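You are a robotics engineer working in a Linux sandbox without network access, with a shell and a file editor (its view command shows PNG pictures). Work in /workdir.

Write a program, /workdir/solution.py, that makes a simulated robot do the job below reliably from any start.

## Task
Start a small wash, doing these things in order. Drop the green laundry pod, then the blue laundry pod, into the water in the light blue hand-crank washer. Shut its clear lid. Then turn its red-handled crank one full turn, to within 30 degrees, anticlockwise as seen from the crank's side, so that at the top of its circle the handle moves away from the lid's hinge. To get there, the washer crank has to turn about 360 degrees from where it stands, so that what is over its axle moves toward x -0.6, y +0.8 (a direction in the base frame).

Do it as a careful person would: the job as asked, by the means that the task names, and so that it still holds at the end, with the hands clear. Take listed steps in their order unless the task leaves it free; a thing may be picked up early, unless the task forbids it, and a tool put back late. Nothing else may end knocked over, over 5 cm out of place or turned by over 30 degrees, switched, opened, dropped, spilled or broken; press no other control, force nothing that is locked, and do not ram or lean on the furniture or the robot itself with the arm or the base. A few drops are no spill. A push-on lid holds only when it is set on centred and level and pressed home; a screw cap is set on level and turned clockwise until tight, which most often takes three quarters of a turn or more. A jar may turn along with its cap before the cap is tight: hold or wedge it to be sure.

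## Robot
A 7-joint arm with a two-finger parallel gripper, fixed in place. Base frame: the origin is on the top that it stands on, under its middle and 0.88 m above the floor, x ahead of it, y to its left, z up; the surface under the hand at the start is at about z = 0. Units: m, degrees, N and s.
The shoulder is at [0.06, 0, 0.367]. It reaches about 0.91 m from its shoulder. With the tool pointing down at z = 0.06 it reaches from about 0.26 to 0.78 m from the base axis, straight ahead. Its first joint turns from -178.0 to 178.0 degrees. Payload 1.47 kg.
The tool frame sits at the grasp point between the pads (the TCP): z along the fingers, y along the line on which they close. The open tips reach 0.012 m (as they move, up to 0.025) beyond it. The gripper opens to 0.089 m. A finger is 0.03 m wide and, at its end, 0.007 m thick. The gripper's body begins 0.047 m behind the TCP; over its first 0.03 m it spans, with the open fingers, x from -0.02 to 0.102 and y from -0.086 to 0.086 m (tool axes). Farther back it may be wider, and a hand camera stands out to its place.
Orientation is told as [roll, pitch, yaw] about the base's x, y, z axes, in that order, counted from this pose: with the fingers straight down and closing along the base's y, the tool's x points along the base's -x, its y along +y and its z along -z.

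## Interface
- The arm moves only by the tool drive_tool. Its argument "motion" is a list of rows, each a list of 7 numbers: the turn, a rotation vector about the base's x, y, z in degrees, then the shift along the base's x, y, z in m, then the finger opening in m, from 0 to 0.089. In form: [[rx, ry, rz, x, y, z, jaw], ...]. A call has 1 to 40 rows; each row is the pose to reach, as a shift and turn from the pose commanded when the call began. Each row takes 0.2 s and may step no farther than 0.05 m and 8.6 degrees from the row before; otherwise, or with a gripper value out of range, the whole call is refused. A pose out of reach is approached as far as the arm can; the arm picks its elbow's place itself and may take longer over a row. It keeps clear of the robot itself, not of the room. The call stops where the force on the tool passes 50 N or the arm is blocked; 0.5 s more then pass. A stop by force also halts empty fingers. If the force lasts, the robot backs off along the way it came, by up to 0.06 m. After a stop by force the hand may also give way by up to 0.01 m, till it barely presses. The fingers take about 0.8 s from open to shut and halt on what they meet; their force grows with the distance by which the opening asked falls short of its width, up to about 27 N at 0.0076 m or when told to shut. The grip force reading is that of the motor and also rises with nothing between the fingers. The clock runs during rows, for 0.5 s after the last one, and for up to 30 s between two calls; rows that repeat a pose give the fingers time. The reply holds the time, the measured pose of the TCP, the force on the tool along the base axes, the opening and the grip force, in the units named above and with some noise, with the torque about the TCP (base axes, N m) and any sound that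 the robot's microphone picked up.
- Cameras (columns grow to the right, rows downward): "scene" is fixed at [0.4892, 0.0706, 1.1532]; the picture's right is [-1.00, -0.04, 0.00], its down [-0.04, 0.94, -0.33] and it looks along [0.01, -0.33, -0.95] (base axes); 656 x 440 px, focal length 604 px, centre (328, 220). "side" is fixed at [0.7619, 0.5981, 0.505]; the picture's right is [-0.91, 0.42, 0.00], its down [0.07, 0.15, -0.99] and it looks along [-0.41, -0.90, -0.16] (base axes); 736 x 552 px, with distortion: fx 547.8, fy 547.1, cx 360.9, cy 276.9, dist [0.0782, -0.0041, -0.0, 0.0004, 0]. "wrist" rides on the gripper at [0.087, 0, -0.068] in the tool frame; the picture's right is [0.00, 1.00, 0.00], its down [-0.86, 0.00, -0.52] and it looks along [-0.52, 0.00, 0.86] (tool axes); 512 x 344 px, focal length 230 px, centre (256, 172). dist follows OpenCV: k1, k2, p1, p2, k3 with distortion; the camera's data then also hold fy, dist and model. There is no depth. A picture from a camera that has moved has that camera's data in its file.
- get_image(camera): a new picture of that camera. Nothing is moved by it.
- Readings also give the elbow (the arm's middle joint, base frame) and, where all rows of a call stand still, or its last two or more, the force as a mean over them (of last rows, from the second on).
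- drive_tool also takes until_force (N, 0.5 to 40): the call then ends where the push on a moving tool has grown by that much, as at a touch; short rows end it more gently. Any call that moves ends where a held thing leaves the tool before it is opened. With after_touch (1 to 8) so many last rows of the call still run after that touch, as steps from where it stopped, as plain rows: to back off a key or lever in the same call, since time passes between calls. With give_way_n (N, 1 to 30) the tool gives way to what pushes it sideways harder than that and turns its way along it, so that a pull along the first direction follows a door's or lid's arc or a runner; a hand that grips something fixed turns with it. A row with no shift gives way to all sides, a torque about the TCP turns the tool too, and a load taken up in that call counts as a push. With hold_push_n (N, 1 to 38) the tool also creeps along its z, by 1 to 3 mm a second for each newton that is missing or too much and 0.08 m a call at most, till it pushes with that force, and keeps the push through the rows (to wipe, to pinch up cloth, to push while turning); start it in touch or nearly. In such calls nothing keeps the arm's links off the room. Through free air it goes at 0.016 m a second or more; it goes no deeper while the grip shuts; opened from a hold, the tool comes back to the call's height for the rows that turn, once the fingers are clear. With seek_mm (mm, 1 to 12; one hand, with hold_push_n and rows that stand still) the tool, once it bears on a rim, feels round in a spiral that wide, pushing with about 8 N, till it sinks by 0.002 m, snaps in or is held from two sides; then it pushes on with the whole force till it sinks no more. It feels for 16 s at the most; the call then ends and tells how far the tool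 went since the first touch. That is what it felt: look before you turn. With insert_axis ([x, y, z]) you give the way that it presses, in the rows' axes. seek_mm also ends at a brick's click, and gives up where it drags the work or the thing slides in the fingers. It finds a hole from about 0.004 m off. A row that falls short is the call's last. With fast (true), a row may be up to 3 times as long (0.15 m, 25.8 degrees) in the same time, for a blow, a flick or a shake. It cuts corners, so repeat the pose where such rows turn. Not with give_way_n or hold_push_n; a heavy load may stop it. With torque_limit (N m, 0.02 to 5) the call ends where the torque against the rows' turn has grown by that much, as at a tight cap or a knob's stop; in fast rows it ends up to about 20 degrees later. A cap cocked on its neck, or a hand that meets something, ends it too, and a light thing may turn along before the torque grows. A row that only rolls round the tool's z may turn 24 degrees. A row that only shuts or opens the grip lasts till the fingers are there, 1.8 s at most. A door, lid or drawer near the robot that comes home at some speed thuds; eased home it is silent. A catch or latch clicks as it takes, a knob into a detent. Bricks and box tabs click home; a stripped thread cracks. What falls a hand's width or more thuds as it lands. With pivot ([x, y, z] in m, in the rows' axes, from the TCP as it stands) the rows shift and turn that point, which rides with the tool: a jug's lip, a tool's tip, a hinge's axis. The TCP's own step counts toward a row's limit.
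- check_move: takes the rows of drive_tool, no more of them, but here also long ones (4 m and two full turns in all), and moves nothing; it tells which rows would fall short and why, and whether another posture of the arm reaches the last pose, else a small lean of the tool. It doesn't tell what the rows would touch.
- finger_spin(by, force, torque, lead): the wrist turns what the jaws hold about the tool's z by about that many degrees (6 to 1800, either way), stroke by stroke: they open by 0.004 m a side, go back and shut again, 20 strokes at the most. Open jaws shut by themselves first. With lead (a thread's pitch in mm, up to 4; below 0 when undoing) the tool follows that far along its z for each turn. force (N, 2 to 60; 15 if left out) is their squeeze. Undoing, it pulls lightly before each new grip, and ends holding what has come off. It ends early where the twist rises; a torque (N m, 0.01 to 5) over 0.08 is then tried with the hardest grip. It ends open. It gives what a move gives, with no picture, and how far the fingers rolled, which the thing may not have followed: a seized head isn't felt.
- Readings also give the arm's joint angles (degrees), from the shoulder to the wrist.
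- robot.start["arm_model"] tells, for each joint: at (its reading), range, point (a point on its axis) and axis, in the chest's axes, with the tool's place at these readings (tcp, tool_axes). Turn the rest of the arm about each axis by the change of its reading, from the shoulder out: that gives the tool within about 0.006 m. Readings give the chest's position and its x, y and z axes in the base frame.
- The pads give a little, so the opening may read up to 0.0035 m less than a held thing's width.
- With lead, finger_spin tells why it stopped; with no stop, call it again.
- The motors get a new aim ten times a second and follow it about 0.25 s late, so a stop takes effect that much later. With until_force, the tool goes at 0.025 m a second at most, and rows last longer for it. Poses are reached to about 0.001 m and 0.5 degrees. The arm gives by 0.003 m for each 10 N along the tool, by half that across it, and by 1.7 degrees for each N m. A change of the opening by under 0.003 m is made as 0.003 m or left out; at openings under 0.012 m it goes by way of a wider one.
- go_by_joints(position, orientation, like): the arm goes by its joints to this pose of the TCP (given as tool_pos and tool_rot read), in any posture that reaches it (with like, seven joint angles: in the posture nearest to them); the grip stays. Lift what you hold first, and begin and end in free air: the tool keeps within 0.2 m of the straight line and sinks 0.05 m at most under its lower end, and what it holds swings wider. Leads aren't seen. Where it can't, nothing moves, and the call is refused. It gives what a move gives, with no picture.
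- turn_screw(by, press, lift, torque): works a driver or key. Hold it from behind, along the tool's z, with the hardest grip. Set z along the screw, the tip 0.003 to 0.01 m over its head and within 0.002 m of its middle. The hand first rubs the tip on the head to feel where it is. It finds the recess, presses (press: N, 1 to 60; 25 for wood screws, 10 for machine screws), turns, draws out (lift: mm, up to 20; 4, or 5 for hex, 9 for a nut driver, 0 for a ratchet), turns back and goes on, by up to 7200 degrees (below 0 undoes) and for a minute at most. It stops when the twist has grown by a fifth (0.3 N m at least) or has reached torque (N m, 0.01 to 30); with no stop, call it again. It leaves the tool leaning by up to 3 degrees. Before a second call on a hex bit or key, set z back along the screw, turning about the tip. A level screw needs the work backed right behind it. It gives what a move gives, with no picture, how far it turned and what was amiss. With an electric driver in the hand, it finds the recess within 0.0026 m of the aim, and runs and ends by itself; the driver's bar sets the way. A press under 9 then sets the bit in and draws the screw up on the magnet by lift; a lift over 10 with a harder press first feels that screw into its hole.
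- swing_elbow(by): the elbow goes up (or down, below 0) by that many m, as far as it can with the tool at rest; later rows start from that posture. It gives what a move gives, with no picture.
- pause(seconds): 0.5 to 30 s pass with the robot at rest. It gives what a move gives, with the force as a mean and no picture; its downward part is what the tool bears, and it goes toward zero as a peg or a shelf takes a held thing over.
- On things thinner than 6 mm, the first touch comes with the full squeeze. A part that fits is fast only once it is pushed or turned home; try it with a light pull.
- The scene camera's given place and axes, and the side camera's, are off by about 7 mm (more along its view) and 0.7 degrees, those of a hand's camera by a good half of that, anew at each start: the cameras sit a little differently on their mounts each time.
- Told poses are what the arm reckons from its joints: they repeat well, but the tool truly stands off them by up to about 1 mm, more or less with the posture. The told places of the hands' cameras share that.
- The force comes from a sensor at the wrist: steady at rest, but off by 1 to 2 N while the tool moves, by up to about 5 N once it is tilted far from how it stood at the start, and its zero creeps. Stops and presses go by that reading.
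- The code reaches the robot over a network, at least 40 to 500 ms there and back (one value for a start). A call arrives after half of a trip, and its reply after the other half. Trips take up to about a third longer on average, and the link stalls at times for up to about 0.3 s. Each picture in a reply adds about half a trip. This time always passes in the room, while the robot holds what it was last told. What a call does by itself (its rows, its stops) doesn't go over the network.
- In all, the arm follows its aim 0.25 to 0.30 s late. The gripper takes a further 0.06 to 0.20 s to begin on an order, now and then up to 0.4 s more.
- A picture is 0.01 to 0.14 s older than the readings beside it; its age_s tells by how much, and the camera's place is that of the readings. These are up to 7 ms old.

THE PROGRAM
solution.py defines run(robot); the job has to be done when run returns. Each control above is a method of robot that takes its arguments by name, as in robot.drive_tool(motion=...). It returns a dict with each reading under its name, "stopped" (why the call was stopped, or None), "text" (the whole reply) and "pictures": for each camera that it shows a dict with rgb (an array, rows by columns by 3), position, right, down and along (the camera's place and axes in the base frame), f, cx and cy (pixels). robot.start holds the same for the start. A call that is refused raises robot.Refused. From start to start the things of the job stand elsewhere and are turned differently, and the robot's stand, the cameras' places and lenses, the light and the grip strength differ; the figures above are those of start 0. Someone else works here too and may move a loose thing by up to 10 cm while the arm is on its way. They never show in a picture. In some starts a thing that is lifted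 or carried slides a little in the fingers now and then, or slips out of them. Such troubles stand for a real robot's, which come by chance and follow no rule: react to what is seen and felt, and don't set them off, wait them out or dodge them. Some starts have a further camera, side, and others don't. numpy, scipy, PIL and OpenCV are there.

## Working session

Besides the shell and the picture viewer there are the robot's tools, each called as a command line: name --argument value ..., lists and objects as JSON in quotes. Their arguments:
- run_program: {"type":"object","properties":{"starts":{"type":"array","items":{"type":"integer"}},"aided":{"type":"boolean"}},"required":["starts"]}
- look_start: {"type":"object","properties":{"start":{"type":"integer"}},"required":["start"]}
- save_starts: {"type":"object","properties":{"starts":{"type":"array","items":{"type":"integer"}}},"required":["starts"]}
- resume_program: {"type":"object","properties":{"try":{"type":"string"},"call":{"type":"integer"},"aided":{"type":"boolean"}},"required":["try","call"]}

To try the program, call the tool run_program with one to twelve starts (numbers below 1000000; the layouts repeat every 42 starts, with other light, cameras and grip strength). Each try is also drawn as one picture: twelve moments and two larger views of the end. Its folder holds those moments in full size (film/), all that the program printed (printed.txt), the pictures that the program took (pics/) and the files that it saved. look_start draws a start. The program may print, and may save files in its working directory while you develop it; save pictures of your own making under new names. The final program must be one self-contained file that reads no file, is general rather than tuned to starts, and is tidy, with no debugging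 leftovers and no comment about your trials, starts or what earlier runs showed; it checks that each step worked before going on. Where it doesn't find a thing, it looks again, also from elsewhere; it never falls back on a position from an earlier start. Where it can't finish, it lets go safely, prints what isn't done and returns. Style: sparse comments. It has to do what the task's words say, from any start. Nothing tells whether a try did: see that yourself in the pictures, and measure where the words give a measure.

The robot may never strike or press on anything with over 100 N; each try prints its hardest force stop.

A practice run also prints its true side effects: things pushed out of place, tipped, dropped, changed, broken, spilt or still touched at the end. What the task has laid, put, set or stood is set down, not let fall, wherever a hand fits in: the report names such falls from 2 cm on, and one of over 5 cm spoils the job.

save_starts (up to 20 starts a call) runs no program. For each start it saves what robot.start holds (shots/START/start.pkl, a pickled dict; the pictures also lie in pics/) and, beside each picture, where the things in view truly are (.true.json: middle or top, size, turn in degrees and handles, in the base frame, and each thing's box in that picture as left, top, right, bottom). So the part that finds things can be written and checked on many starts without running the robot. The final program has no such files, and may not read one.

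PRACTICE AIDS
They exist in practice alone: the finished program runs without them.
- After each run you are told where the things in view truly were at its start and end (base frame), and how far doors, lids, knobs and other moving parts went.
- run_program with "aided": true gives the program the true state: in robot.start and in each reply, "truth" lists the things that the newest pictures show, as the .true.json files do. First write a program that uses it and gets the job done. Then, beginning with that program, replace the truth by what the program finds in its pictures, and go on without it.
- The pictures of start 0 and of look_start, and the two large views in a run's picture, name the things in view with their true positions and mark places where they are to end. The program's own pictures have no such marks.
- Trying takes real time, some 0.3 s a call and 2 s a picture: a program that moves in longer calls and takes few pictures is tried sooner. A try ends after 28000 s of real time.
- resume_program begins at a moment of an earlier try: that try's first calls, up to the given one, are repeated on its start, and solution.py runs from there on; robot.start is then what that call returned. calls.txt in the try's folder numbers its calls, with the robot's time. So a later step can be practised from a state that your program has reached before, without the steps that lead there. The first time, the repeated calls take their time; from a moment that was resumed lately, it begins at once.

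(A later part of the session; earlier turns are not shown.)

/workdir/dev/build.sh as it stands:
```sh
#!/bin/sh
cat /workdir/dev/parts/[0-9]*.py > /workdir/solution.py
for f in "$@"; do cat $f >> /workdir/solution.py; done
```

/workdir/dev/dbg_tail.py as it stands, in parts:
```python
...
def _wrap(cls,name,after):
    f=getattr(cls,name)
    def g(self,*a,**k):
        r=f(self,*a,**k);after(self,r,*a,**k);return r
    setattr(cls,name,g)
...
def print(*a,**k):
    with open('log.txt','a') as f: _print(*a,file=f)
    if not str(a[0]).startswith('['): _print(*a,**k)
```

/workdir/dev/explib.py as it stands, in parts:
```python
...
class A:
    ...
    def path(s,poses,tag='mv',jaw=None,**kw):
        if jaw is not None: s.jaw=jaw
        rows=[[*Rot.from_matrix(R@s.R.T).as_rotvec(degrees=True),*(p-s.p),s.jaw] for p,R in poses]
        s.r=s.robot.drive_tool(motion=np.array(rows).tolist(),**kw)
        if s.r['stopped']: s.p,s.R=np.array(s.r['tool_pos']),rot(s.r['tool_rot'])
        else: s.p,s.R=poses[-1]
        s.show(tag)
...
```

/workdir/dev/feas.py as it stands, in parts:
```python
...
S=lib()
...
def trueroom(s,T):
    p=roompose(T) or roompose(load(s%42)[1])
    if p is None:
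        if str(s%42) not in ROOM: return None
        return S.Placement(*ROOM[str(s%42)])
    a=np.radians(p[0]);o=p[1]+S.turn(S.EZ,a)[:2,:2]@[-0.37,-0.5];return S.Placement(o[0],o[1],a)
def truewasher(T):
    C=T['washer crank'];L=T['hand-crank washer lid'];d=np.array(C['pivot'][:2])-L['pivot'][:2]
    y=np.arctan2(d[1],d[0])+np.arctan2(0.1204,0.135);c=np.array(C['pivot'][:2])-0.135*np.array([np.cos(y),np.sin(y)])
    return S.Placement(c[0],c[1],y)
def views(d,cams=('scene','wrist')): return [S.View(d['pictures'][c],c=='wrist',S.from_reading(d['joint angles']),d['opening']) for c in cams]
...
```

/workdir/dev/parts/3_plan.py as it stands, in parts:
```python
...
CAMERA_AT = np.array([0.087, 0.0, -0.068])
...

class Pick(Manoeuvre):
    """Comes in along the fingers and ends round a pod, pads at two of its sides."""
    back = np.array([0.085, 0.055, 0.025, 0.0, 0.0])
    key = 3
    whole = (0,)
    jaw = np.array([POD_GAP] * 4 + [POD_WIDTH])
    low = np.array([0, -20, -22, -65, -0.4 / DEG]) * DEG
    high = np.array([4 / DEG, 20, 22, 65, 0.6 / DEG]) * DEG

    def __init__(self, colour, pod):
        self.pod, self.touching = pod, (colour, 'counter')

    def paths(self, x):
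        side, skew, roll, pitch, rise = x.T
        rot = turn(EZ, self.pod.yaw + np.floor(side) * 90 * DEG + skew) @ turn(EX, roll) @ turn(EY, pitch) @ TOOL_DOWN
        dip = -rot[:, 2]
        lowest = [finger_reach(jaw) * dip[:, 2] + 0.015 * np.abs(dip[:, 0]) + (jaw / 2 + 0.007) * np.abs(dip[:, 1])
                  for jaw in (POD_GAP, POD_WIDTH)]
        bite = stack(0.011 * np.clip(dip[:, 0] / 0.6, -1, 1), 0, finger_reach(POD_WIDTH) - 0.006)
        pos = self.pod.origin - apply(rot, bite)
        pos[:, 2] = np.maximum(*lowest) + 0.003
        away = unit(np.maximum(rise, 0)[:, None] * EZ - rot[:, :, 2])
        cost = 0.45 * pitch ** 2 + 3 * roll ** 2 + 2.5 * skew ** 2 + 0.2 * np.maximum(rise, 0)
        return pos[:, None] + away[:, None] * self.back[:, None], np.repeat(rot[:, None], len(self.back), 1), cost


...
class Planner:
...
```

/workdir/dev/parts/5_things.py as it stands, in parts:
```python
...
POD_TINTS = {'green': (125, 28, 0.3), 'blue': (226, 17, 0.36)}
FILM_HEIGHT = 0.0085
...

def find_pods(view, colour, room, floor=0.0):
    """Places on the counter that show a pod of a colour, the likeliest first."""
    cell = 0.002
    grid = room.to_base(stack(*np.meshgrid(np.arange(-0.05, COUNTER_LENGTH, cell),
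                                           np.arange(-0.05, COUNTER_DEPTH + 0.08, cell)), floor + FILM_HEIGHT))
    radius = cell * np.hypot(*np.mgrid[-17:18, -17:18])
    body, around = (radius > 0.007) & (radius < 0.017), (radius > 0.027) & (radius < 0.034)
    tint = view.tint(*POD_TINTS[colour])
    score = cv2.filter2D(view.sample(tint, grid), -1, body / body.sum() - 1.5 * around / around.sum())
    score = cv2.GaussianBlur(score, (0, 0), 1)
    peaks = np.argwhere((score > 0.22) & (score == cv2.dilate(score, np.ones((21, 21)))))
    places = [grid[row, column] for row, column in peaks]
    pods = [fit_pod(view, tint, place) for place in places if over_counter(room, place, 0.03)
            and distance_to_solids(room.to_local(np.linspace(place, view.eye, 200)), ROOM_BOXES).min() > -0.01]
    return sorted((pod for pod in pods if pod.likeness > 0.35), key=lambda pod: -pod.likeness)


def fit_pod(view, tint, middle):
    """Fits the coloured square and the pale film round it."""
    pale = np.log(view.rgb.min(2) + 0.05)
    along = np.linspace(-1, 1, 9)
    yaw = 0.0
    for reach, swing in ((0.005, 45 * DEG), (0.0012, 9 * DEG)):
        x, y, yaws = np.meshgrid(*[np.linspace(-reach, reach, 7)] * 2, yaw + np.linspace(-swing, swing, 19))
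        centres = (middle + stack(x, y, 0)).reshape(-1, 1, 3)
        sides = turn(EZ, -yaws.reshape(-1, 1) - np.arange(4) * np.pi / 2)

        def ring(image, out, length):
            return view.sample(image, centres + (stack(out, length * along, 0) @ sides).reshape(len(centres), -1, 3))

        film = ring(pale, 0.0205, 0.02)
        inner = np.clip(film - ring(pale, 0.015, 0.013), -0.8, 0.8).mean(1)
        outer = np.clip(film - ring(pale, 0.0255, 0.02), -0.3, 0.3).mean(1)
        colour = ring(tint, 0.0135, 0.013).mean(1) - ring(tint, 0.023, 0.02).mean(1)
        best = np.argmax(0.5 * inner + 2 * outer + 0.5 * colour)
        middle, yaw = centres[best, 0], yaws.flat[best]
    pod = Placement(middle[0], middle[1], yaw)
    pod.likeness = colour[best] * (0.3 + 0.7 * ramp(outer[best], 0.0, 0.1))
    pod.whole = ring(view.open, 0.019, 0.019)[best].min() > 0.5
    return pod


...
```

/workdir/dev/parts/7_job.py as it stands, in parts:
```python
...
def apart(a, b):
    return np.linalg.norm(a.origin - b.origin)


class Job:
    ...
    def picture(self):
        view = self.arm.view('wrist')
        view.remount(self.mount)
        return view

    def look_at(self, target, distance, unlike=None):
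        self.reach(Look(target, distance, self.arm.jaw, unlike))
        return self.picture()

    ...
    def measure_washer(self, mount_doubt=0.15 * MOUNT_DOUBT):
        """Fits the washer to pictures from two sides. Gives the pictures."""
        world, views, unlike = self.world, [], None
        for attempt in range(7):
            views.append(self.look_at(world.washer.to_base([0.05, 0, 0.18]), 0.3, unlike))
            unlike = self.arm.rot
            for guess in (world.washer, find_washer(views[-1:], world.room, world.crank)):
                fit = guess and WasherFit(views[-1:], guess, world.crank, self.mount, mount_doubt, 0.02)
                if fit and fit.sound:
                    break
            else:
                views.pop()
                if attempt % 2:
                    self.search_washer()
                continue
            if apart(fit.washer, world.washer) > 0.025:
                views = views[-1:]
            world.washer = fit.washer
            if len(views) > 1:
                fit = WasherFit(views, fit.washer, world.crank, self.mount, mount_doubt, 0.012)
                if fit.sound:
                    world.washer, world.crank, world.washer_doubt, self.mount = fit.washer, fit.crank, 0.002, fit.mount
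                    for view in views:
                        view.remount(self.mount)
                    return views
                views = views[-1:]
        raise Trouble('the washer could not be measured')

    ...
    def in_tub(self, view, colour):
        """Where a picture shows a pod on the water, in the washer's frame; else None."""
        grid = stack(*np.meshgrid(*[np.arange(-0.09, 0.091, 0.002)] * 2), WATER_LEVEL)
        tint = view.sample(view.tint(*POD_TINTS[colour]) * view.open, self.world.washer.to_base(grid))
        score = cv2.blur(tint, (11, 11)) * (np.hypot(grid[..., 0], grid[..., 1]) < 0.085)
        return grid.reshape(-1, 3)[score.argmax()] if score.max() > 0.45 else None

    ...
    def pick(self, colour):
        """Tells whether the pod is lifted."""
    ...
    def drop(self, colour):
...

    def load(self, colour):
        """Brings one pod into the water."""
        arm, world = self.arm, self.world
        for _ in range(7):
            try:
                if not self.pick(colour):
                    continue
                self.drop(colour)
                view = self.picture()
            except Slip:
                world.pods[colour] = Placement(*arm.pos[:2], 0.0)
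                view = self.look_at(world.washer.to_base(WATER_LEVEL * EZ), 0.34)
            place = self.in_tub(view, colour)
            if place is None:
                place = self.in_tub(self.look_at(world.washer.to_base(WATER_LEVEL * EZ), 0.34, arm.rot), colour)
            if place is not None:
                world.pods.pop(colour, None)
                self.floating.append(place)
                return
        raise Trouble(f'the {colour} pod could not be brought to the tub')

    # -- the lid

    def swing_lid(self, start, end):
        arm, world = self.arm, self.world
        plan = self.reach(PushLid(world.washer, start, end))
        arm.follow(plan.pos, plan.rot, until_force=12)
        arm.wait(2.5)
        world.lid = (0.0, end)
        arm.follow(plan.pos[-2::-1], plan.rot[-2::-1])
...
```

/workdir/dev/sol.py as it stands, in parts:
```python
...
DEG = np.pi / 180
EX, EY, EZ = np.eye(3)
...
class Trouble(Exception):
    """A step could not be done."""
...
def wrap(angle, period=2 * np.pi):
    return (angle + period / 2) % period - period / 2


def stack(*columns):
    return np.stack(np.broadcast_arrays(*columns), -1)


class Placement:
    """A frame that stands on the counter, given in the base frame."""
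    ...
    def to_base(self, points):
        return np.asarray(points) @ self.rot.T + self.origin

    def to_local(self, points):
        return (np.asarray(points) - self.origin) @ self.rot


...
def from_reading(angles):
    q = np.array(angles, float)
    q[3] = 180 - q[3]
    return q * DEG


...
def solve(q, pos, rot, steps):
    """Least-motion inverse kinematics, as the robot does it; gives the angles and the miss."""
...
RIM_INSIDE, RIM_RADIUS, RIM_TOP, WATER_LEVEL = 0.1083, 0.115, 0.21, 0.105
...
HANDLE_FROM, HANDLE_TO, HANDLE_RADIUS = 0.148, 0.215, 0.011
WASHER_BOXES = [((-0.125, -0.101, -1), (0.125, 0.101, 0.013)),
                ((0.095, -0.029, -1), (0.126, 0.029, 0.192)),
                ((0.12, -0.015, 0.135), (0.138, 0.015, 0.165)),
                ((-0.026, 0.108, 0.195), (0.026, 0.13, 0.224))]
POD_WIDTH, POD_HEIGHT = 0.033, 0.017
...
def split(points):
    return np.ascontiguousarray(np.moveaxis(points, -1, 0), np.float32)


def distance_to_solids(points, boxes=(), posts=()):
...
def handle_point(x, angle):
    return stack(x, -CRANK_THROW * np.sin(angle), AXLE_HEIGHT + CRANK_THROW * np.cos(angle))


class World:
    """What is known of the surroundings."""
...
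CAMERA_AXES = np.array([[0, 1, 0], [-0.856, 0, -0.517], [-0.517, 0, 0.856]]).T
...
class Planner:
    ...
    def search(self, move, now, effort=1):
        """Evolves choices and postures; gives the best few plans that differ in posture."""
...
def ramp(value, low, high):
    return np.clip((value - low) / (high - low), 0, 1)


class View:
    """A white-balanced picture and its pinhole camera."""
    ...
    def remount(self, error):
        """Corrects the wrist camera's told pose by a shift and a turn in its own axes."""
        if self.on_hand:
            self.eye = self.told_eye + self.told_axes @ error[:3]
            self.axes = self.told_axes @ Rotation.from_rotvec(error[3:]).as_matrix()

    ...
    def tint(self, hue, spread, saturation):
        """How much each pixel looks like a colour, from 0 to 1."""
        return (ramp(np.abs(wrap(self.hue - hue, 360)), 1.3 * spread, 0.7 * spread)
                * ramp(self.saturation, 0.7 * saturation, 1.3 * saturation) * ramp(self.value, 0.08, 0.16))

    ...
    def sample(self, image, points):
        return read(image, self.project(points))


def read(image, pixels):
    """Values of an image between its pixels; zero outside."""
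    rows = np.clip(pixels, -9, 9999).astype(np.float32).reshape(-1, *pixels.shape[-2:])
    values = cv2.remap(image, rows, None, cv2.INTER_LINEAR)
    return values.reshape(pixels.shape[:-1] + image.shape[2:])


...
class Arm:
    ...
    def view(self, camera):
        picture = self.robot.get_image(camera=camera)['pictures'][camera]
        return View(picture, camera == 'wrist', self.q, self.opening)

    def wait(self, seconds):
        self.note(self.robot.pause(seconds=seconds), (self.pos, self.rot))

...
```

View /tmp/m.png

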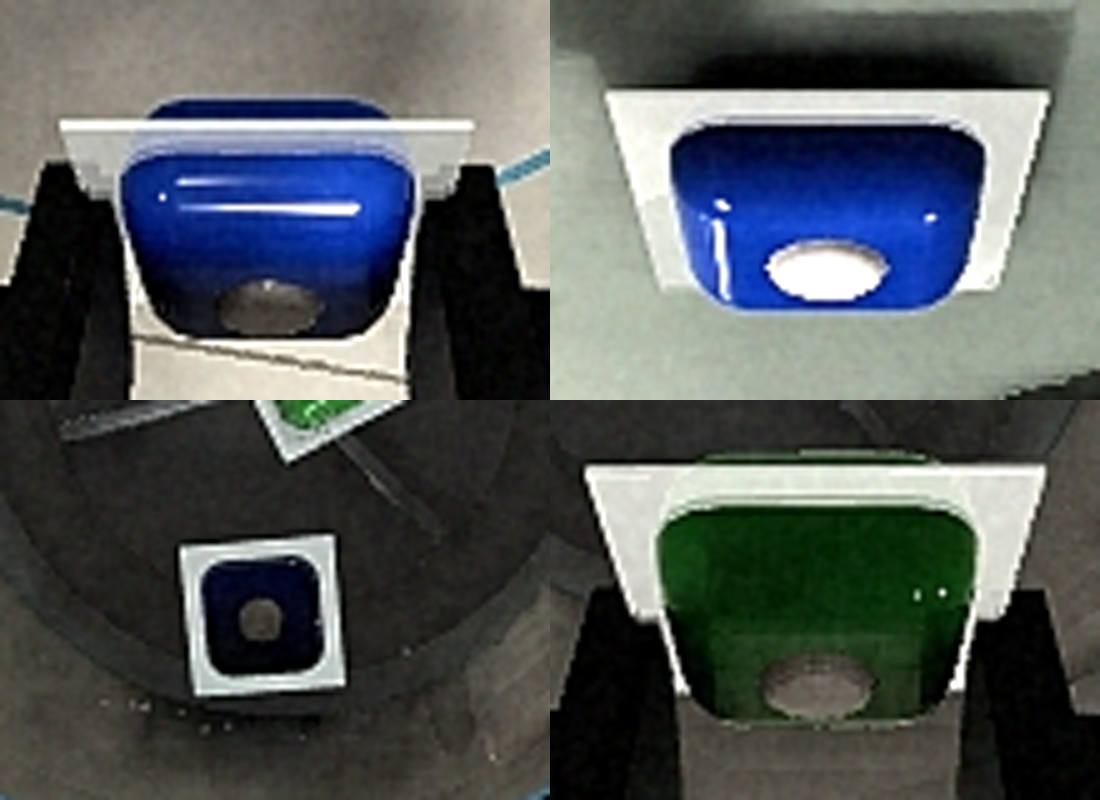

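```bash
cd /workdir/dev; python - <<'E'
def sub(f,a,b):
    s=open(f).read(); assert a in s,(f,a); open(f,'w').write(s.replace(a,b,1))
T='parts/5_things.py'
sub(T,'''def find_pods(view, colour, room, floor=0.0):''','''def pod_tint(view, colour):
    """How much each pixel looks like a pod's gel, which is nearly black in shade."""
    hue, saturation, value = cv2.split(cv2.cvtColor(cv2.GaussianBlur(view.rgb, (0, 0), 0.6), cv2.COLOR_RGB2HSV))
    middle, spread, least = POD_TINTS[colour]
    return (ramp(np.abs(wrap(hue - middle, 360)), 1.3 * spread, 0.7 * spread)
            * ramp(saturation, 0.7 * least, 1.3 * least) * ramp(saturation * value, 0.02, 0.04))


def find_pods(view, colour, room, floor=0.0):''')
sub(T,"    tint = view.tint(*POD_TINTS[colour])\n","    tint = pod_tint(view, colour)\n")
sub(T,'''    yaw = 0.0
    for reach, swing in ((0.005, 45 * DEG), (0.0012, 9 * DEG)):''','''    sight = middle - view.eye
    overhang = (POD_HEIGHT - FILM_HEIGHT) * sight / max(-sight[2], 0.02)
    middle, yaw = middle - 0.3 * overhang * [1, 1, 0], 0.0
    for reach, swing in ((0.005, 45 * DEG), (0.0012, 9 * DEG)):''')
sub(T,'''
        def ring(image, out, length):
            return view.sample(image, centres + (stack(out, length * along, 0) @ sides).reshape(len(centres), -1, 3))
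''','''        hidden = np.maximum(sides[..., :1, :] @ overhang - 0.004, 0)

        def ring(image, out, length):
            points = stack(out + hidden, length * along, 0) @ sides
            return view.sample(image, centres + points.reshape(len(centres), -1, 3))
''')
sub(T,'''"""Fits the coloured square and the pale film round it."""''','''"""Fits the coloured square and the pale film round it, part of which the square's dome may hide."""''')
sub('parts/7_job.py',"view.tint(*POD_TINTS[colour]) * view.open","pod_tint(view, colour) * view.open")
E
cat >> dbg_tail.py <<'E'
import json as _json
_JOB=[None]
_wrap(Job,'__init__',lambda s,r,*a:_JOB.__setitem__(0,s))
def _view(s,r,cam):
    w=s.world;f=lambda p:p and [*map(float,p.origin[:2]),float(p.yaw)]
    with open('views.txt','a') as o: o.write(_json.dumps(dict(cam=cam,q=s.q.tolist(),jaw=s.opening,mount=_JOB[0].mount.tolist(),washer=f(w.washer),room=f(w.room),crank=float(w.crank),eye=r.eye.tolist()))+'\n')
_wrap(Arm,'view',_view)
E
cat > rv.py <<'E'
from feas import *
import re
def runviews(run):
    "yields (n, View, info) for the pictures that the program took"
    d=glob.glob(f'/workdir/runs/*{run}')[-1];info=[json.loads(l) for l in open(d+'/views.txt')] if os.path.exists(d+'/views.txt') else None
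    log=open(d+'/log.txt').read();m=re.search(r'fit 2 .*True \[(.*)\]',log);mount=np.array(m.group(1).split(),float)*[1e-3,1e-3,1e-3,S.DEG,S.DEG,S.DEG] if m else np.zeros(6)
    r=re.findall(r'room \d \S+ \((.*)\)',log)[-1].split();room=S.Placement(float(r[0]),float(r[1]),float(r[2])*S.DEG)
    fs=[f for f in sorted(glob.glob(d+'/pics/*.png')) if not os.path.basename(f).startswith('000')]
    for k,f in enumerate(fs):
        j=json.load(open(f[:-3]+'json'));j['rgb']=cv2.imread(f)[...,::-1].copy();wr='wrist' in f
        if info: i=info[k];q=np.array(i['q']);jaw=i['jaw']
        else:
            i={};jaw=.062;ax=np.array([j['right'],j['down'],j['along']]).T;rot=ax@S.CAMERA_AXES.T;pos=np.array(j['position'])-rot@S.CAMERA_AT
            q,miss=S.solve(np.random.default_rng(0).uniform(S.EASY_LOW,S.EASY_HIGH,(30,7))*[.5,.5,.2,1,.3,1,1],pos[None],rot[None],60);q=q[miss.argmin()]
        v=S.View(j,wr,q,jaw);v.remount(mount);i['room_']=room
        yield int(os.path.basename(f)[:3]),v,i
E
cat > t_close.py <<'E'
from rv import *
TR={'012_start0':[(.336,-.144),(.231,-.2)],'013_start127':[(.217,-.027),(.367,-.144)],'013_start128':[(.332,-.124),(.22,-.157)],'013_start129':[(.282,.029),(.219,-.059),(.229,.0406)],'013_start130':[(.426,-.126),(.273,.037)],'013_start131':[(.215,.044),(.275,-.212)],'013_start133':[(.279,-.112),(.374,.123)]}
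for run,tr in TR.items():
    out=run+' '
    for n,v,i in runviews(run):
        if n>72 or not v.on_hand or v.eye[2]>.22: continue
        for c in('green','blue'):
            for p in S.find_pods(v,c,i['room_']):
                e=np.linalg.norm(np.array(tr)-p.origin[:2],axis=1).min();s=p.origin-v.eye;th=np.degrees(np.arctan2(np.hypot(*s[:2]),-s[2]-.0085))
                out+=f'[{n}{c[0]} {th:.0f}d {e*1e3:.1f} {p.likeness:.2f}] '
    print(out)
E
python t_close.py
cat > anom.sh <<'E'
#!/bin/sh
# anomalies in the logs of a run batch
for d in /workdir/runs/$1*; do echo "== $(basename $d) $(tail -1 $d/log.txt)"; grep -E "^\S+.*(   !|travel|False|room [0-9] 0\.[0-7]|tub .* None|reach [A-Za-z]* (-|0\.[0-6])|dev (1[5-9]|[2-9][0-9])|dev [0-9]* [a-z]* (-|0\.[0-4])|pods [a-z]* \[\]$|Crank)" $d/log.txt | grep -v "pods .*False" | sed 's/the force on the tool changed.*as far along as the tool got/touch/' | cut -c1-170; done
E
chmod +x anom.sh; ./anom.sh 013 | grep -v "pods"
```

```text
012_start0 [26g 25d 1.5 0.79] [26b 30d 1.5 1.00] [28g 35d 2.6 0.99] [28b 42d 2.3 0.94] [60b 48d 1.7 0.96] [63b 58d 2.2 0.93] 
013_start127 [23g 53d 1.4 0.97] [25g 64d 2.2 0.92] [63b 29d 0.9 0.99] [66b 40d 2.2 0.96] 
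013_start128 [27g 18d 2.2 1.00] [27b 15d 0.8 0.53] [30g 28d 4.1 1.00] [30b 19d 2.9 0.39] [65b 48d 1.7 0.98] [68b 58d 1.7 0.93] 
013_start129 [22g 40d 2.6 0.99] [22b 54d 1.8 0.98] [25g 61d 3.1 0.96] [25b 64d 1.4 0.90] [36g 49d 2.7 1.00] [36b 56d 2.4 0.99] [39g 60d 2.5 0.98] [39b 67d 1.7 0.90] [66b 51d 0.7 1.00] [69b 61d 2.6 0.99] 
013_start130 [30g 23d 2.5 1.00] [32g 33d 3.2 1.00] [71b 41d 0.9 0.96] 
013_start131 [23g 58d 1.6 0.89] [26g 67d 1.4 0.78] [58b 41d 1.9 0.96] [60b 50d 1.7 0.99] 
013_start133 [29g 12d 1.2 0.91] [32g 32d 58.3 0.36] [40g 14d 58.8 0.99] [40b 54d 3.3 0.53] [42g 25d 58.8 0.98] 
== 013_start127 Done: turn the crank
[  16   7] room 4 0.76 (-0.3796 -0.5063 0.5)
[  56  11]   fit 1 (0.6727 -0.0154 149.9) c 1.0 [48  0  0] [0.83 0.   0.  ] False 
[ 110  15]   fit 1 (0.6721 -0.0158 150.2) c 1.1 [56  4  0] [0.98 0.44 0.  ] False 
[ 156  19]    ! None ['heard: click'] F [0.1, 0.0, 0.2] pos [0.5957, -0.0274, 0.3758]
[ 175  20]    ! stopped in row 3: touch [] F [0.2, 0.1, 0.5] pos [0.6561, 0.0755, 0.2479]
[ 178  21]   fit 1 (0.6707 -0.0153 149.6) c 0.4 [48  4  0] [0.87 0.57 0.  ] False 
[ 178  21]   fit 1 (0.6708 -0.0152 148.8) c 0.2 [49  0  0] [0.91 0.   0.  ] False 
[ 199  26] reach TurnCrank 1.34 [26,-9,-5,132,-22,53,-117] -0-360
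[ 312  27]   fit 1 (0.6714 -0.0151 149.9) c 360.0 [51  0  0] [0.93 0.   0.  ] False 
[ 312  28]   fit 1 (0.6714 -0.0150 150.5) c 360.0 [50  0  0] [0.91 0.   0.  ] False 
== 013_start128 Done: turn the crank
[  65  11]   fit 1 (0.6885 -0.0968 111.1) c 1.0 [58  2  0] [0.98 1.   0.  ] False 
[  86  11]    go None [21,-1,-29,156,-28,48,136] dev 17 self 2.23
[ 115  14]   fit 1 (0.6881 -0.0949 112.9) c 5.4 [54  2  0] [0.9 1.  0. ] False 
[ 156  16]    ! None ['heard: click'] F [0.5, -0.1, 0.8] pos [0.6467, -0.0729, 0.3988]
[ 174  17]    ! stopped in row 3: touch [] F [-0.5, -0.2, 1.6] pos [0.7356, -0.0275, 0.2506]
[ 194  21] reach TurnCrank 1.32 [31,30,11,103,-66,84,150] 1-360
[ 312  22]   fit 1 (0.6875 -0.0956 110.2) c 358.9 [51  7  0] [0.91 0.78 0.  ] False 
[ 312  22]   fit 1 (0.6875 -0.0956 110.2) c 358.9 [51  7  0] [0.91 0.78 0.  ] False 
== 013_start129 Stopped: the blue pod was not found. Not done: drop in the blue pod, shut the lid, turn the crank
[  78  11]   fit 1 (0.5877 -0.2256 144.9) c -1.2 [52  6  0] [0.91 0.67 0.  ] False 
[ 127  14]   fit 1 (0.5864 -0.2248 145.5) c -0.2 [59  2  0] [0.92 0.67 0.  ] False 
[ 139  14]   tub blue None
[ 148  14]   tub blue None
== 013_start130 Done: turn the crank
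[  68  10]   fit 1 (0.7044 -0.0382 117.7) c 0.4 [62  1  0] [0.86 1.   0.  ] False 
[  78  10]   tub green None
[ 119  13]   fit 1 (0.7049 -0.0389 117.5) c 0.4 [57  0  0] [0.98 0.   0.  ] False 
[ 126  13]    ! None ['heard: thud'] F [-0.1, 0.2, 0.9] pos [0.704, -0.0273, 0.2244]
[ 133  14]   fit 1 (0.7036 -0.0392 117.7) c 0.8 [55  2  0] [1.   0.29 0.  ] False 
[ 133  14]   fit 1 (0.7036 -0.0392 117.8) c 0.9 [55  2  0] [1.   0.29 0.  ] False 
[ 156  17]    ! None ['heard: click'] F [0.2, 0.1, -0.1] pos [0.6539, -0.0029, 0.4059]
[ 172  18]    ! stopped in row 3: touch [] F [0.0, 0.3, 1.8] pos [0.743, 0.0392, 0.2501]
[ 194  24] reach TurnCrank 1.31 [15,13,24,118,-63,62,-35] 1-360
[ 298  25]   fit 1 (0.7027 -0.0381 117.9) c 360.0 [51  1  0] [0.91 0.33 0.  ] False 
[ 298  25]   fit 1 (0.7026 -0.0381 117.6) c 360.0 [50  0  0] [0.89 0.   0.  ] False 
== 013_start131 Done: turn the crank
[  21   6] room 4 0.79 (-0.3640 -0.5040 0.0)
[  54   9]    go None [8,1,-1,119,10,54,116] dev 16 edge 2.11
[  56   9]   fit 1 (0.6510 0.0073 276.5) c 1.3 [53  1  0] [0.87 1.   0.  ] False 
[  96  11]    ! stopped in row 9: the held thing left the tool; the commanded pose is now the measured one [] F [-0.5, 0.4, 0.4] pos [0.2967, -0.2119, 0.1129]
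[ 102  11]   tub blue None
[ 113  12]   tub blue None
[ 149  14]   fit 1 (0.6507 0.0070 275.9) c -0.0 [52  0  0] [0.96 0.   0.  ] False 
[ 167  15]    go None [-13,0,15,112,-13,52,30] dev 16 self 2.23
[ 173  16]   fit 1 (0.6516 0.0063 276.0) c -0.0 [52  0  0] [0.96 0.   0.  ] False 
[ 173  16]   fit 1 (0.6516 0.0064 277.0) c -0.0 [53  0  0] [0.98 0.   0.  ] False 
[ 201  29] reach PushLid 0.66 [15,44,-15,40,-7,79,12] 
[ 208  29]    ! None ['heard: click'] F [-0.4, -0.4, 0.5] pos [0.6576, 0.0251, 0.4205]
[ 223  29]    ! stopped in row 2: touch [] F [-0.6, 0.2, 1.6] pos [0.5723, 0.0467, 0.2495]
[ 256  40] reach TurnCrank 0.86 [-14,33,3,75,-10,72,75] -1-179
[ 338  47] reach TurnCrank 1.17 [-1,55,-46,86,78,81,5] 177-360
[ 410  49]   fit 1 (0.6513 0.0076 276.4) c 360.0 [55  0  3] [0.86 0.   1.  ] False 
== 013_start133 Done: turn the crank
[  77  13]   fit 1 (0.6619 -0.0715 73.2) c -0.3 [60  0  0] [0.94 0.   0.  ] False 
[ 123  16]   fit 1 (0.6610 -0.0726 73.0) c -0.3 [64  0  0] [0.89 0.   0.  ] False 
[ 133  16]   tub blue None
[ 165  19]    ! None ['heard: click'] F [0.0, -0.5, -0.1] pos [0.6472, -0.0103, 0.3959]
[ 181  20]    ! stopped in row 3: touch [] F [1.6, 0.1, 1.6] pos [0.7397, -0.0391, 0.2475]
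[ 191  22]   fit 1 (0.6601 -0.0727 73.4) c 0.7 [47  0  0] [0.87 0.   0.  ] False 
[ 212  29] reach TurnCrank 0.92 [4,40,37,99,-93,85,26] 0-360
```

```bash
cd /workdir/dev; python - <<'E'
def sub(f,a,b):
    s=open(f).read(); assert a in s,(f,a); open(f,'w').write(s.replace(a,b,1))
P='parts/3_plan.py';J='parts/7_job.py'
sub(P,'''class Pick(Manoeuvre):''','''class LookAtWasher(Look):
    """Looks at the rim so that neither the fingers nor the tub hide the handle."""

    def __init__(self, washer, crank, jaw, unlike):
        super().__init__(washer.to_base([0.06, 0.0, 0.18]), 0.3, jaw, unlike)
        self.washer, self.handle = washer, washer.to_base(handle_point(np.array([0.17, HANDLE_TO]), crank))

    def paths(self, x):
        pos, rot, cost = super().paths(x)
        eye = pos + rot @ CAMERA_AT
        seen = (self.handle - eye) @ (rot[:, 0] @ CAMERA_AXES)
        cost += 2.5 * np.clip(seen[..., 1] / seen[..., 2] - 0.05, 0, 0.3).max(1)
        sight = self.washer.to_local(np.linspace(self.handle + 0 * eye, eye + 0 * self.handle, 16))
        passing = distance_to_solids(sight, WASHER_BOXES[1:2], [(0.0, 0.0, RIM_RADIUS, RIM_TOP)]).min((0, 2))
        return pos, rot, cost + 25 * np.maximum(0.02 - passing, 0)


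class Pick(Manoeuvre):''')
sub(J,'''            views.append(self.look_at(world.washer.to_base([0.05, 0, 0.18]), 0.3, unlike))
''','''            self.reach(LookAtWasher(world.washer, world.crank, self.arm.jaw, unlike))
            views.append(self.picture())
''')
s=open(J).read()
a=s.index("    def load(self, colour):");b=s.index("    # -- the lid")
s=s[:a]+'''    def afloat(self, colour):
        """Tells whether the pod is seen on the water, from here or from two other sides."""
        world = self.world
        place = self.in_tub(self.picture(), colour)
        for unlike in (None, self.arm.rot):
            if place is None:
                place = self.in_tub(self.look_at(world.washer.to_base(WATER_LEVEL * EZ), 0.33, unlike), colour)
        if place is not None:
            self.floating.append(place)
        return place is not None

    def load(self, colour):
        """Brings one pod into the water."""
        arm, world = self.arm, self.world
        for _ in range(8):
            try:
                if not self.pick(colour):
                    continue
                self.drop(colour)
            except Slip:
                print(f'The {colour} pod slipped from the fingers.')
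                arm.wait(1)
            fallen = Placement(*arm.pos[:2], 0.0)
            if apart(fallen, world.washer) < 0.25 and self.afloat(colour):
                return
            world.pods[colour] = fallen
        raise Trouble(f'the {colour} pod could not be brought to the tub')

'''+s[b:]
open(J,'w').write(s)
E
./build.sh dbg_tail.py; python - <<'E'
import sys;sys.path.insert(0,'/workdir/dev')
from feas import *
for s in (0,12,35):
    d,T=load(s);w=S.World();w.room=trueroom(s,T);w.washer=truewasher(T);w.washer_doubt=0.002;P=S.Planner(w);q=S.from_reading(d['joint angles'])
    for c in (0,2.5,3.14):
        m=S.LookAtWasher(w.washer,c,0.05,None);p=P.search(m,q)[0];print(s,c,p.clearance,m.paths(p.choice[None])[2],w.washer.to_local(p.pos[0]+p.rot[0]@S.CAMERA_AT).round(2))
E
```

```text
0 0 1.71679159005483 [0.03186507] [ 0.03 -0.01  0.48]
0 2.5 1.6635834177335105 [0.02092845] [0.09 0.02 0.48]
0 3.14 1.6243075547564745 [0.02144752] [0.11 0.01 0.48]
12 0 1.3090406676642912 [0.21661033] [0.02 0.09 0.55]
12 2.5 1.2926774096285174 [0.13607734] [0.08 0.1  0.5 ]
12 3.14 1.4431574864265244 [0.11934359] [0.08 0.12 0.46]
35 0 1.5392949685945614 [0.05969965] [ 0.04 -0.09  0.47]
35 2.5 1.3103322095268375 [0.06352866] [ 0.06 -0.08  0.48]
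35 3.14 1.311778616119217 [0.08234837] [ 0.09 -0.08  0.47]
```

run_program --starts '[138,142,161,147,151,139]'

```text
start 138: the program ran to its end; ended at 558 s after 249 calls; force stops 0; side effects: none; picture: runs/014_start138/film.png
truly, at the start (base frame, m): laundry pod middle [0.247, 0.026, 0.009], turned -173.0 degrees; hand-crank washer middle [0.606, -0.193, 0.109], turned -6.0 degrees; laundry pod middle [0.267, -0.095, 0.009], turned 30.0 degrees; hand-crank washer lid middle [0.612, -0.113, 0.333], turned to 74.7 degrees (shut 0.0, open 100.0); washer crank middle [0.765, -0.218, 0.201], turned to -0.0 degrees (shut 0.0, open 360.0)
truly, at the end (base frame, m): laundry pod middle [0.641, -0.263, 0.103], turned 46.0 degrees; hand-crank washer middle [0.606, -0.193, 0.109], turned -6.0 degrees; laundry pod middle [0.594, -0.257, 0.103], turned -117.0 degrees; hand-crank washer lid middle [0.603, -0.203, 0.218], turned to -0.0 degrees (shut 0.0, open 100.0); washer crank middle [0.765, -0.217, 0.201], turned to 358.5 degrees (shut 0.0, open 360.0); dryer sheet box middle [0.672, -0.305, 0.635], turned -179.0 degrees; colour sheet box middle [0.672, -0.37, 0.635], turned -178.0 degrees; salt block middle [0.814, -0.313, 0.62], turned -177.0 degrees; colour sheet box middle [0.672, -0.436, 0.635], turned 178.0 degrees; dryer sheet box middle [0.809, -0.389, 0.635], turned -176.0 degrees
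truly, parts that move: hand-crank washer lid turns from 0 (shut) to 100 (open) degrees: 74.7 at the start, -0 to 74.7 on the way, -0 at the end; washer crank turns from 0 (shut) to 360 (open) degrees: -0 at the start, -0.3 to 358.5 on the way, 358.5 at the end; top centre laundry drawer slides from 0 (shut) to 420 (open) mm: 0 at the start, 0 to 0 on the way, 0 at the end; detergent dispenser pump slides from 0 (shut) to 14 (open) mm: -0 at the start, -0 to -0 on the way, -0 at the end; right laundry drawer slides from 0 (shut) to 420 (open) mm: 0 at the start, 0 to 0 on the way, 0 at the end; spin dryer lid turns from 0 (shut) to 100 (open) degrees: -0 at the start, -0 to -0 on the way, -0 at the end; spin dryer power switch turns from 0 (shut) to 12 (open) degrees: -0 at the start, -0 to -0 on the way, -0 at the end; spin dryer drum turns from 0 (shut) to 360 (open) degrees: -0 at the start, -0 to -0 on the way, -0 at the end
Done: drop in the green pod
Done: drop in the blue pod
Done: shut the lid
Done: turn the crank

start 142: the program ran to its end; ended at 452 s after 200 calls; force stops 0; side effects: none; picture: runs/014_start142/film.png
truly, at the start (base frame, m): laundry pod middle [0.369, 0.08, 0.009], turned -110.0 degrees; hand-crank washer middle [0.637, -0.128, 0.109], turned 8.0 degrees; laundry pod middle [0.284, 0.015, 0.009], turned 68.0 degrees; hand-crank washer lid middle [0.624, -0.049, 0.333], turned to 74.7 degrees (shut 0.0, open 100.0); washer crank middle [0.798, -0.116, 0.201], turned to -0.0 degrees (shut 0.0, open 360.0); floor cleaner bottle middle [0.09, -0.309, 0.709], turned 172.0 degrees; floor cleaner bottle middle [0.091, -0.382, 0.709], turned 175.0 degrees; drain cleaner bottle middle [-0.004, -0.309, 0.699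], turned 179.0 degrees
truly, at the end (base frame, m): laundry pod middle [0.69, -0.181, 0.103], turned 147.0 degrees; hand-crank washer middle [0.637, -0.128, 0.109], turned 8.0 degrees; laundry pod middle [0.643, -0.173, 0.103], turned 152.0 degrees; hand-crank washer lid middle [0.636, -0.139, 0.218], turned to -0.0 degrees (shut 0.0, open 100.0); washer crank middle [0.797, -0.116, 0.201], turned to 359.7 degrees (shut 0.0, open 360.0); dryer sheet box middle [0.722, -0.305, 0.635], turned -179.0 degrees; colour sheet box middle [0.722, -0.37, 0.635], turned -178.0 degrees; salt block middle [0.864, -0.313, 0.62], turned -177.0 degrees; dryer sheet box middle [0.859, -0.389, 0.635], turned -176.0 degrees
truly, parts that move: hand-crank washer lid turns from 0 (shut) to 100 (open) degrees: 74.7 at the start, -0 to 74.7 on the way, -0 at the end; washer crank turns from 0 (shut) to 360 (open) degrees: -0 at the start, -0.5 to 359.7 on the way, 359.7 at the end; top centre laundry drawer slides from 0 (shut) to 420 (open) mm: 0 at the start, 0 to 0 on the way, 0 at the end; detergent dispenser pump slides from 0 (shut) to 14 (open) mm: -0 at the start, -0 to -0 on the way, -0 at the end; right laundry drawer slides from 0 (shut) to 420 (open) mm: 0 at the start, 0 to 0 on the way, 0 at the end; spin dryer lid turns from 0 (shut) to 100 (open) degrees: -0 at the start, -0 to -0 on the way, -0 at the end; spin dryer power switch turns from 0 (shut) to 12 (open) degrees: -0 at the start, -0 to -0 on the way, -0 at the end; spin dryer drum turns from 0 (shut) to 360 (open) degrees: -0 at the start, -0 to -0 on the way, -0 at the end
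Done: drop in the green pod
Done: drop in the blue pod
Done: shut the lid
Done: turn the crank

start 161: the program ran to its end; ended at 618 s after 241 calls; force stops 0; side effects: none; picture: runs/014_start161/film.png
truly, at the start (base frame, m): laundry pod middle [0.427, -0.163, 0.009], turned -86.0 degrees; hand-crank washer middle [0.652, -0.042, 0.109], turned 3.0 degrees; laundry pod middle [0.218, -0.214, 0.009], turned 38.0 degrees; hand-crank washer lid middle [0.645, 0.039, 0.333], turned to 74.7 degrees (shut 0.0, open 100.0); washer crank middle [0.813, -0.042, 0.201], turned to -0.0 degrees (shut 0.0, open 360.0)
truly, at the end (base frame, m): laundry pod middle [0.682, -0.073, 0.103], turned -156.0 degrees; hand-crank washer middle [0.652, -0.042, 0.109], turned 3.0 degrees; laundry pod middle [0.638, -0.083, 0.102], turned 101.0 degrees; hand-crank washer lid middle [0.65, -0.052, 0.218], turned to -0.0 degrees (shut 0.0, open 100.0); washer crank middle [0.813, -0.042, 0.201], turned to 358.9 degrees (shut 0.0, open 360.0); dryer sheet box middle [0.622, -0.305, 0.635], turned -179.0 degrees; salt block middle [0.764, -0.313, 0.62], turned -177.0 degrees; spin dryer lid middle [1.01, -0.239, 0.281], turned to -0.0 degrees (shut 0.0, open 100.0); colour sheet box middle [0.622, -0.37, 0.635], turned -178.0 degrees; dryer sheet box middle [0.759, -0.389, 0.635], turned -176.0 degrees; washing soda box middle [0.902, -0.298, 0.655], turned 177.0 degrees; spin dryer power switch middle [0.96, -0.069, 0.076], turned to -0.0 degrees (shut 0.0, open 12.0); colour sheet box middle [0.622, -0.436, 0.635], turned 178.0 degrees
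truly, parts that move: hand-crank washer lid turns from 0 (shut) to 100 (open) degrees: 74.7 at the start, -0 to 74.7 on the way, -0 at the end; washer crank turns from 0 (shut) to 360 (open) degrees: -0 at the start, -0.1 to 358.9 on the way, 358.9 at the end; detergent dispenser pump slides from 0 (shut) to 14 (open) mm: -0 at the start, -0 to -0 on the way, -0 at the end; spin dryer lid turns from 0 (shut) to 100 (open) degrees: -0 at the start, -0 to -0 on the way, -0 at the end; spin dryer power switch turns from 0 (shut) to 12 (open) degrees: -0 at the start, -0 to -0 on the way, -0 at the end; top centre laundry drawer slides from 0 (shut) to 420 (open) mm: 0 at the start, 0 to 0 on the way, 0 at the end; spin dryer drum turns from 0 (shut) to 360 (open) degrees: -0 at the start, -0 to -0 on the way, -0 at the end
Done: drop in the green pod
Done: drop in the blue pod
Done: shut the lid
Done: turn the crank

start 147: the program ran to its end; ended at 185 s after 78 calls; force stops 0; side effects: none; picture: runs/014_start147/film.png
truly, at the start (base frame, m): laundry pod middle [-0.023, -0.164, 0.009], turned 41.0 degrees; hand-crank washer middle [0.202, 0.408, 0.109], turned -55.0 degrees; laundry pod middle [0.195, 0.066, 0.009], turned 139.0 degrees; hand-crank washer lid middle [0.267, 0.456, 0.333], turned to 74.7 degrees (shut 0.0, open 100.0); washer crank middle [0.286, 0.271, 0.201], turned to -0.0 degrees (shut 0.0, open 360.0); dryer sheet box middle [0.305, 0.523, 0.635], turned -89.0 degrees; colour sheet box middle [0.37, 0.522, 0.635], turned -88.0 degrees; colour sheet box middle [0.436, 0.522, 0.635], turned -92.0 degrees; floor cleaner bottle middle [0.309, -0.11, 0.709], turned -98.0 degrees; floor cleaner bottle middle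 [0.382, -0.108, 0.709], turned -95.0 degrees; detergent dispenser pump middle [0.342, 0.01, 0.22], slid to -0.0 (shut 0.0, open 0.014); salt block middle [0.313, 0.664, 0.62], turned -87.0 degrees
truly, at the end (base frame, m): hand-crank washer middle [0.202, 0.408, 0.109], turned -55.0 degrees; laundry pod middle [0.195, 0.066, 0.009], turned 139.0 degrees; hand-crank washer lid middle [0.266, 0.456, 0.333], turned to 74.7 degrees (shut 0.0, open 100.0); washer crank middle [0.286, 0.271, 0.201], turned to 0.0 degrees (shut 0.0, open 360.0); detergent dispenser middle [0.359, 0.01, 0.097], turned -90.0 degrees; detergent dispenser pump middle [0.342, 0.01, 0.22], slid to -0.0 (shut 0.0, open 0.014); laundry jug middle [0.299, -0.21, 0.073], turned 110.0 degrees; top centre laundry drawer middle [0.106, 0.322, -0.15], slid to 0.0 (shut 0.0, open 0.42); right laundry drawer middle [0.106, -0.244, -0.15], slid to 0.0 (shut 0.0, open 0.42)
truly, parts that move: hand-crank washer lid turns from 0 (shut) to 100 (open) degrees: 74.7 at the start, 74.7 to 74.7 on the way, 74.7 at the end; washer crank turns from 0 (shut) to 360 (open) degrees: -0 at the start, -0 to -0 on the way, 0 at the end; detergent dispenser pump slides from 0 (shut) to 14 (open) mm: -0 at the start, -0 to -0 on the way, -0 at the end; right laundry drawer slides from 0 (shut) to 420 (open) mm: 0 at the start, 0 to 0 on the way, 0 at the end; top centre laundry drawer slides from 0 (shut) to 420 (open) mm: 0 at the start, 0 to 0 on the way, 0 at the end
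Done: drop in the green pod
Stopped: no safe way was found for the arm. Not done: drop in the blue pod, shut the lid, turn the crank

start 151: the program ran to its end; ended at 569 s after 246 calls; force stops 0; side effects: none; picture: runs/014_start151/film.png
truly, at the start (base frame, m): laundry pod middle [0.146, -0.322, 0.009], turned 9.0 degrees; hand-crank washer middle [0.288, -0.53, 0.109], turned -118.0 degrees; laundry pod middle [0.013, -0.238, 0.009], turned -143.0 degrees; hand-crank washer lid middle [0.36, -0.567, 0.333], turned to 74.7 degrees (shut 0.0, open 100.0); washer crank middle [0.203, -0.667, 0.201], turned to -0.0 degrees (shut 0.0, open 360.0); floor cleaner bottle middle [-0.225, -0.211, 0.709], turned 127.0 degrees; dryer sheet box middle [0.225, -0.656, 0.635], turned 136.0 degrees; colour sheet box middle [0.178, -0.701, 0.635], turned 137.0 degrees; floor cleaner bottle middle [-0.276, -0.264, 0.709], turned 130.0 degrees
truly, at the end (base frame, m): laundry pod middle [0.275, -0.451, 0.102], turned 60.0 degrees; hand-crank washer middle [0.288, -0.53, 0.109], turned -118.0 degrees; laundry pod middle [0.232, -0.557, 0.103], turned -7.0 degrees; hand-crank washer lid middle [0.28, -0.524, 0.218], turned to -0.0 degrees (shut 0.0, open 100.0); washer crank middle [0.206, -0.669, 0.201], turned to 356.1 degrees (shut 0.0, open 360.0); dryer sheet box middle [0.225, -0.656, 0.635], turned 136.0 degrees; colour sheet box middle [0.178, -0.701, 0.635], turned 137.0 degrees; salt block middle [0.319, -0.761, 0.62], turned 138.0 degrees; colour sheet box middle [0.132, -0.748, 0.635], turned 133.0 degrees; dryer sheet box middle [0.262, -0.812, 0.635], turned 139.0 degrees; salt block middle [0.374, -0.889, 0.62], turned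 135.0 degrees; washing soda box middle [0.427, -0.848, 0.655], turned 132.0 degrees; spin dryer lid middle [0.546, -0.883, 0.281], turned to -0.0 degrees (shut 0.0, open 100.0)
truly, parts that move: hand-crank washer lid turns from 0 (shut) to 100 (open) degrees: 74.7 at the start, -0 to 74.7 on the way, -0 at the end; washer crank turns from 0 (shut) to 360 (open) degrees: -0 at the start, -0 to 356.1 on the way, 356.1 at the end; detergent dispenser pump slides from 0 (shut) to 14 (open) mm: -0 at the start, -0 to -0 on the way, -0 at the end; top centre laundry drawer slides from 0 (shut) to 420 (open) mm: 0 at the start, 0 to 0 on the way, 0 at the end; spin dryer power switch turns from 0 (shut) to 12 (open) degrees: -0 at the start, -0 to -0 on the way, -0 at the end; spin dryer lid turns from 0 (shut) to 100 (open) degrees: -0 at the start, -0 to -0 on the way, -0 at the end; spin dryer drum turns from 0 (shut) to 360 (open) degrees: -0 at the start, -0 to -0 on the way, -0 at the end; left laundry drawer slides from 0 (shut) to 420 (open) mm: 0 at the start, 0 to 0 on the way, 0 at the end
Done: drop in the green pod
Done: drop in the blue pod
Done: shut the lid
Done: turn the crank

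start 139: the program ran to its end; ended at 339 s after 164 calls; force stops 0; side effects: none; picture: runs/014_start139/film.png
truly, at the start (base frame, m): laundry pod middle [0.364, -0.377, 0.009], turned -159.0 degrees; hand-crank washer middle [0.444, -0.57, 0.109], turned -146.0 degrees; laundry pod middle [0.225, -0.123, 0.009], turned -89.0 degrees; hand-crank washer lid middle [0.491, -0.635, 0.333], turned to 74.7 degrees (shut 0.0, open 100.0); washer crank middle [0.305, -0.651, 0.201], turned to -0.0 degrees (shut 0.0, open 360.0); floor cleaner bottle middle [-0.155, -0.282, 0.709], turned 127.0 degrees; drain cleaner bottle middle [-0.221, -0.216, 0.699], turned 134.0 degrees; toilet cleaner bottle middle [-0.288, -0.153, 0.692], turned 127.0 degrees; detergent dispenser pump middle [-0.094, -0.391, 0.22], slid to -0.0 (shut 0.0, open 0.014); bulb box middle [0.079, -0.531, 0.995], turned 142.0 degrees
truly, at the end (base frame, m): laundry pod middle [0.368, -0.537, 0.102], turned 160.0 degrees; hand-crank washer middle [0.444, -0.57, 0.109], turned -146.0 degrees; laundry pod middle [0.456, -0.592, 0.103], turned -123.0 degrees; hand-crank washer lid middle [0.44, -0.56, 0.218], turned to -0.0 degrees (shut 0.0, open 100.0); washer crank middle [0.305, -0.651, 0.201], turned to 359.6 degrees (shut 0.0, open 360.0); dryer sheet box middle [0.295, -0.726, 0.635], turned 136.0 degrees; colour sheet box middle [0.249, -0.772, 0.635], turned 137.0 degrees; salt block middle [0.39, -0.832, 0.62], turned 138.0 degrees; colour sheet box middle [0.202, -0.819, 0.635], turned 133.0 degrees; dryer sheet box middle [0.333, -0.882, 0.635], turned 139.0 degrees
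truly, parts that move: hand-crank washer lid turns from 0 (shut) to 100 (open) degrees: 74.7 at the start, -0 to 74.7 on the way, -0 at the end; washer crank turns from 0 (shut) to 360 (open) degrees: -0 at the start, -0 to 359.6 on the way, 359.6 at the end; detergent dispenser pump slides from 0 (shut) to 14 (open) mm: -0 at the start, -0 to -0 on the way, -0 at the end; top centre laundry drawer slides from 0 (shut) to 420 (open) mm: 0 at the start, 0 to 0 on the way, 0 at the end; middle centre laundry drawer slides from 0 (shut) to 420 (open) mm: 0 at the start, 0 to 0 on the way, 0 at the end; spin dryer power switch turns from 0 (shut) to 12 (open) degrees: -0 at the start, -0 to -0 on the way, -0 at the end; right laundry drawer slides from 0 (shut) to 420 (open) mm: 0 at the start, 0 to 0 on the way, 0 at the end; spin dryer lid turns from 0 (shut) to 100 (open) degrees: -0 at the start, -0 to -0 on the way, -0 at the end
Done: drop in the green pod
Done: drop in the blue pod
Done: shut the lid
Done: turn the crank
```

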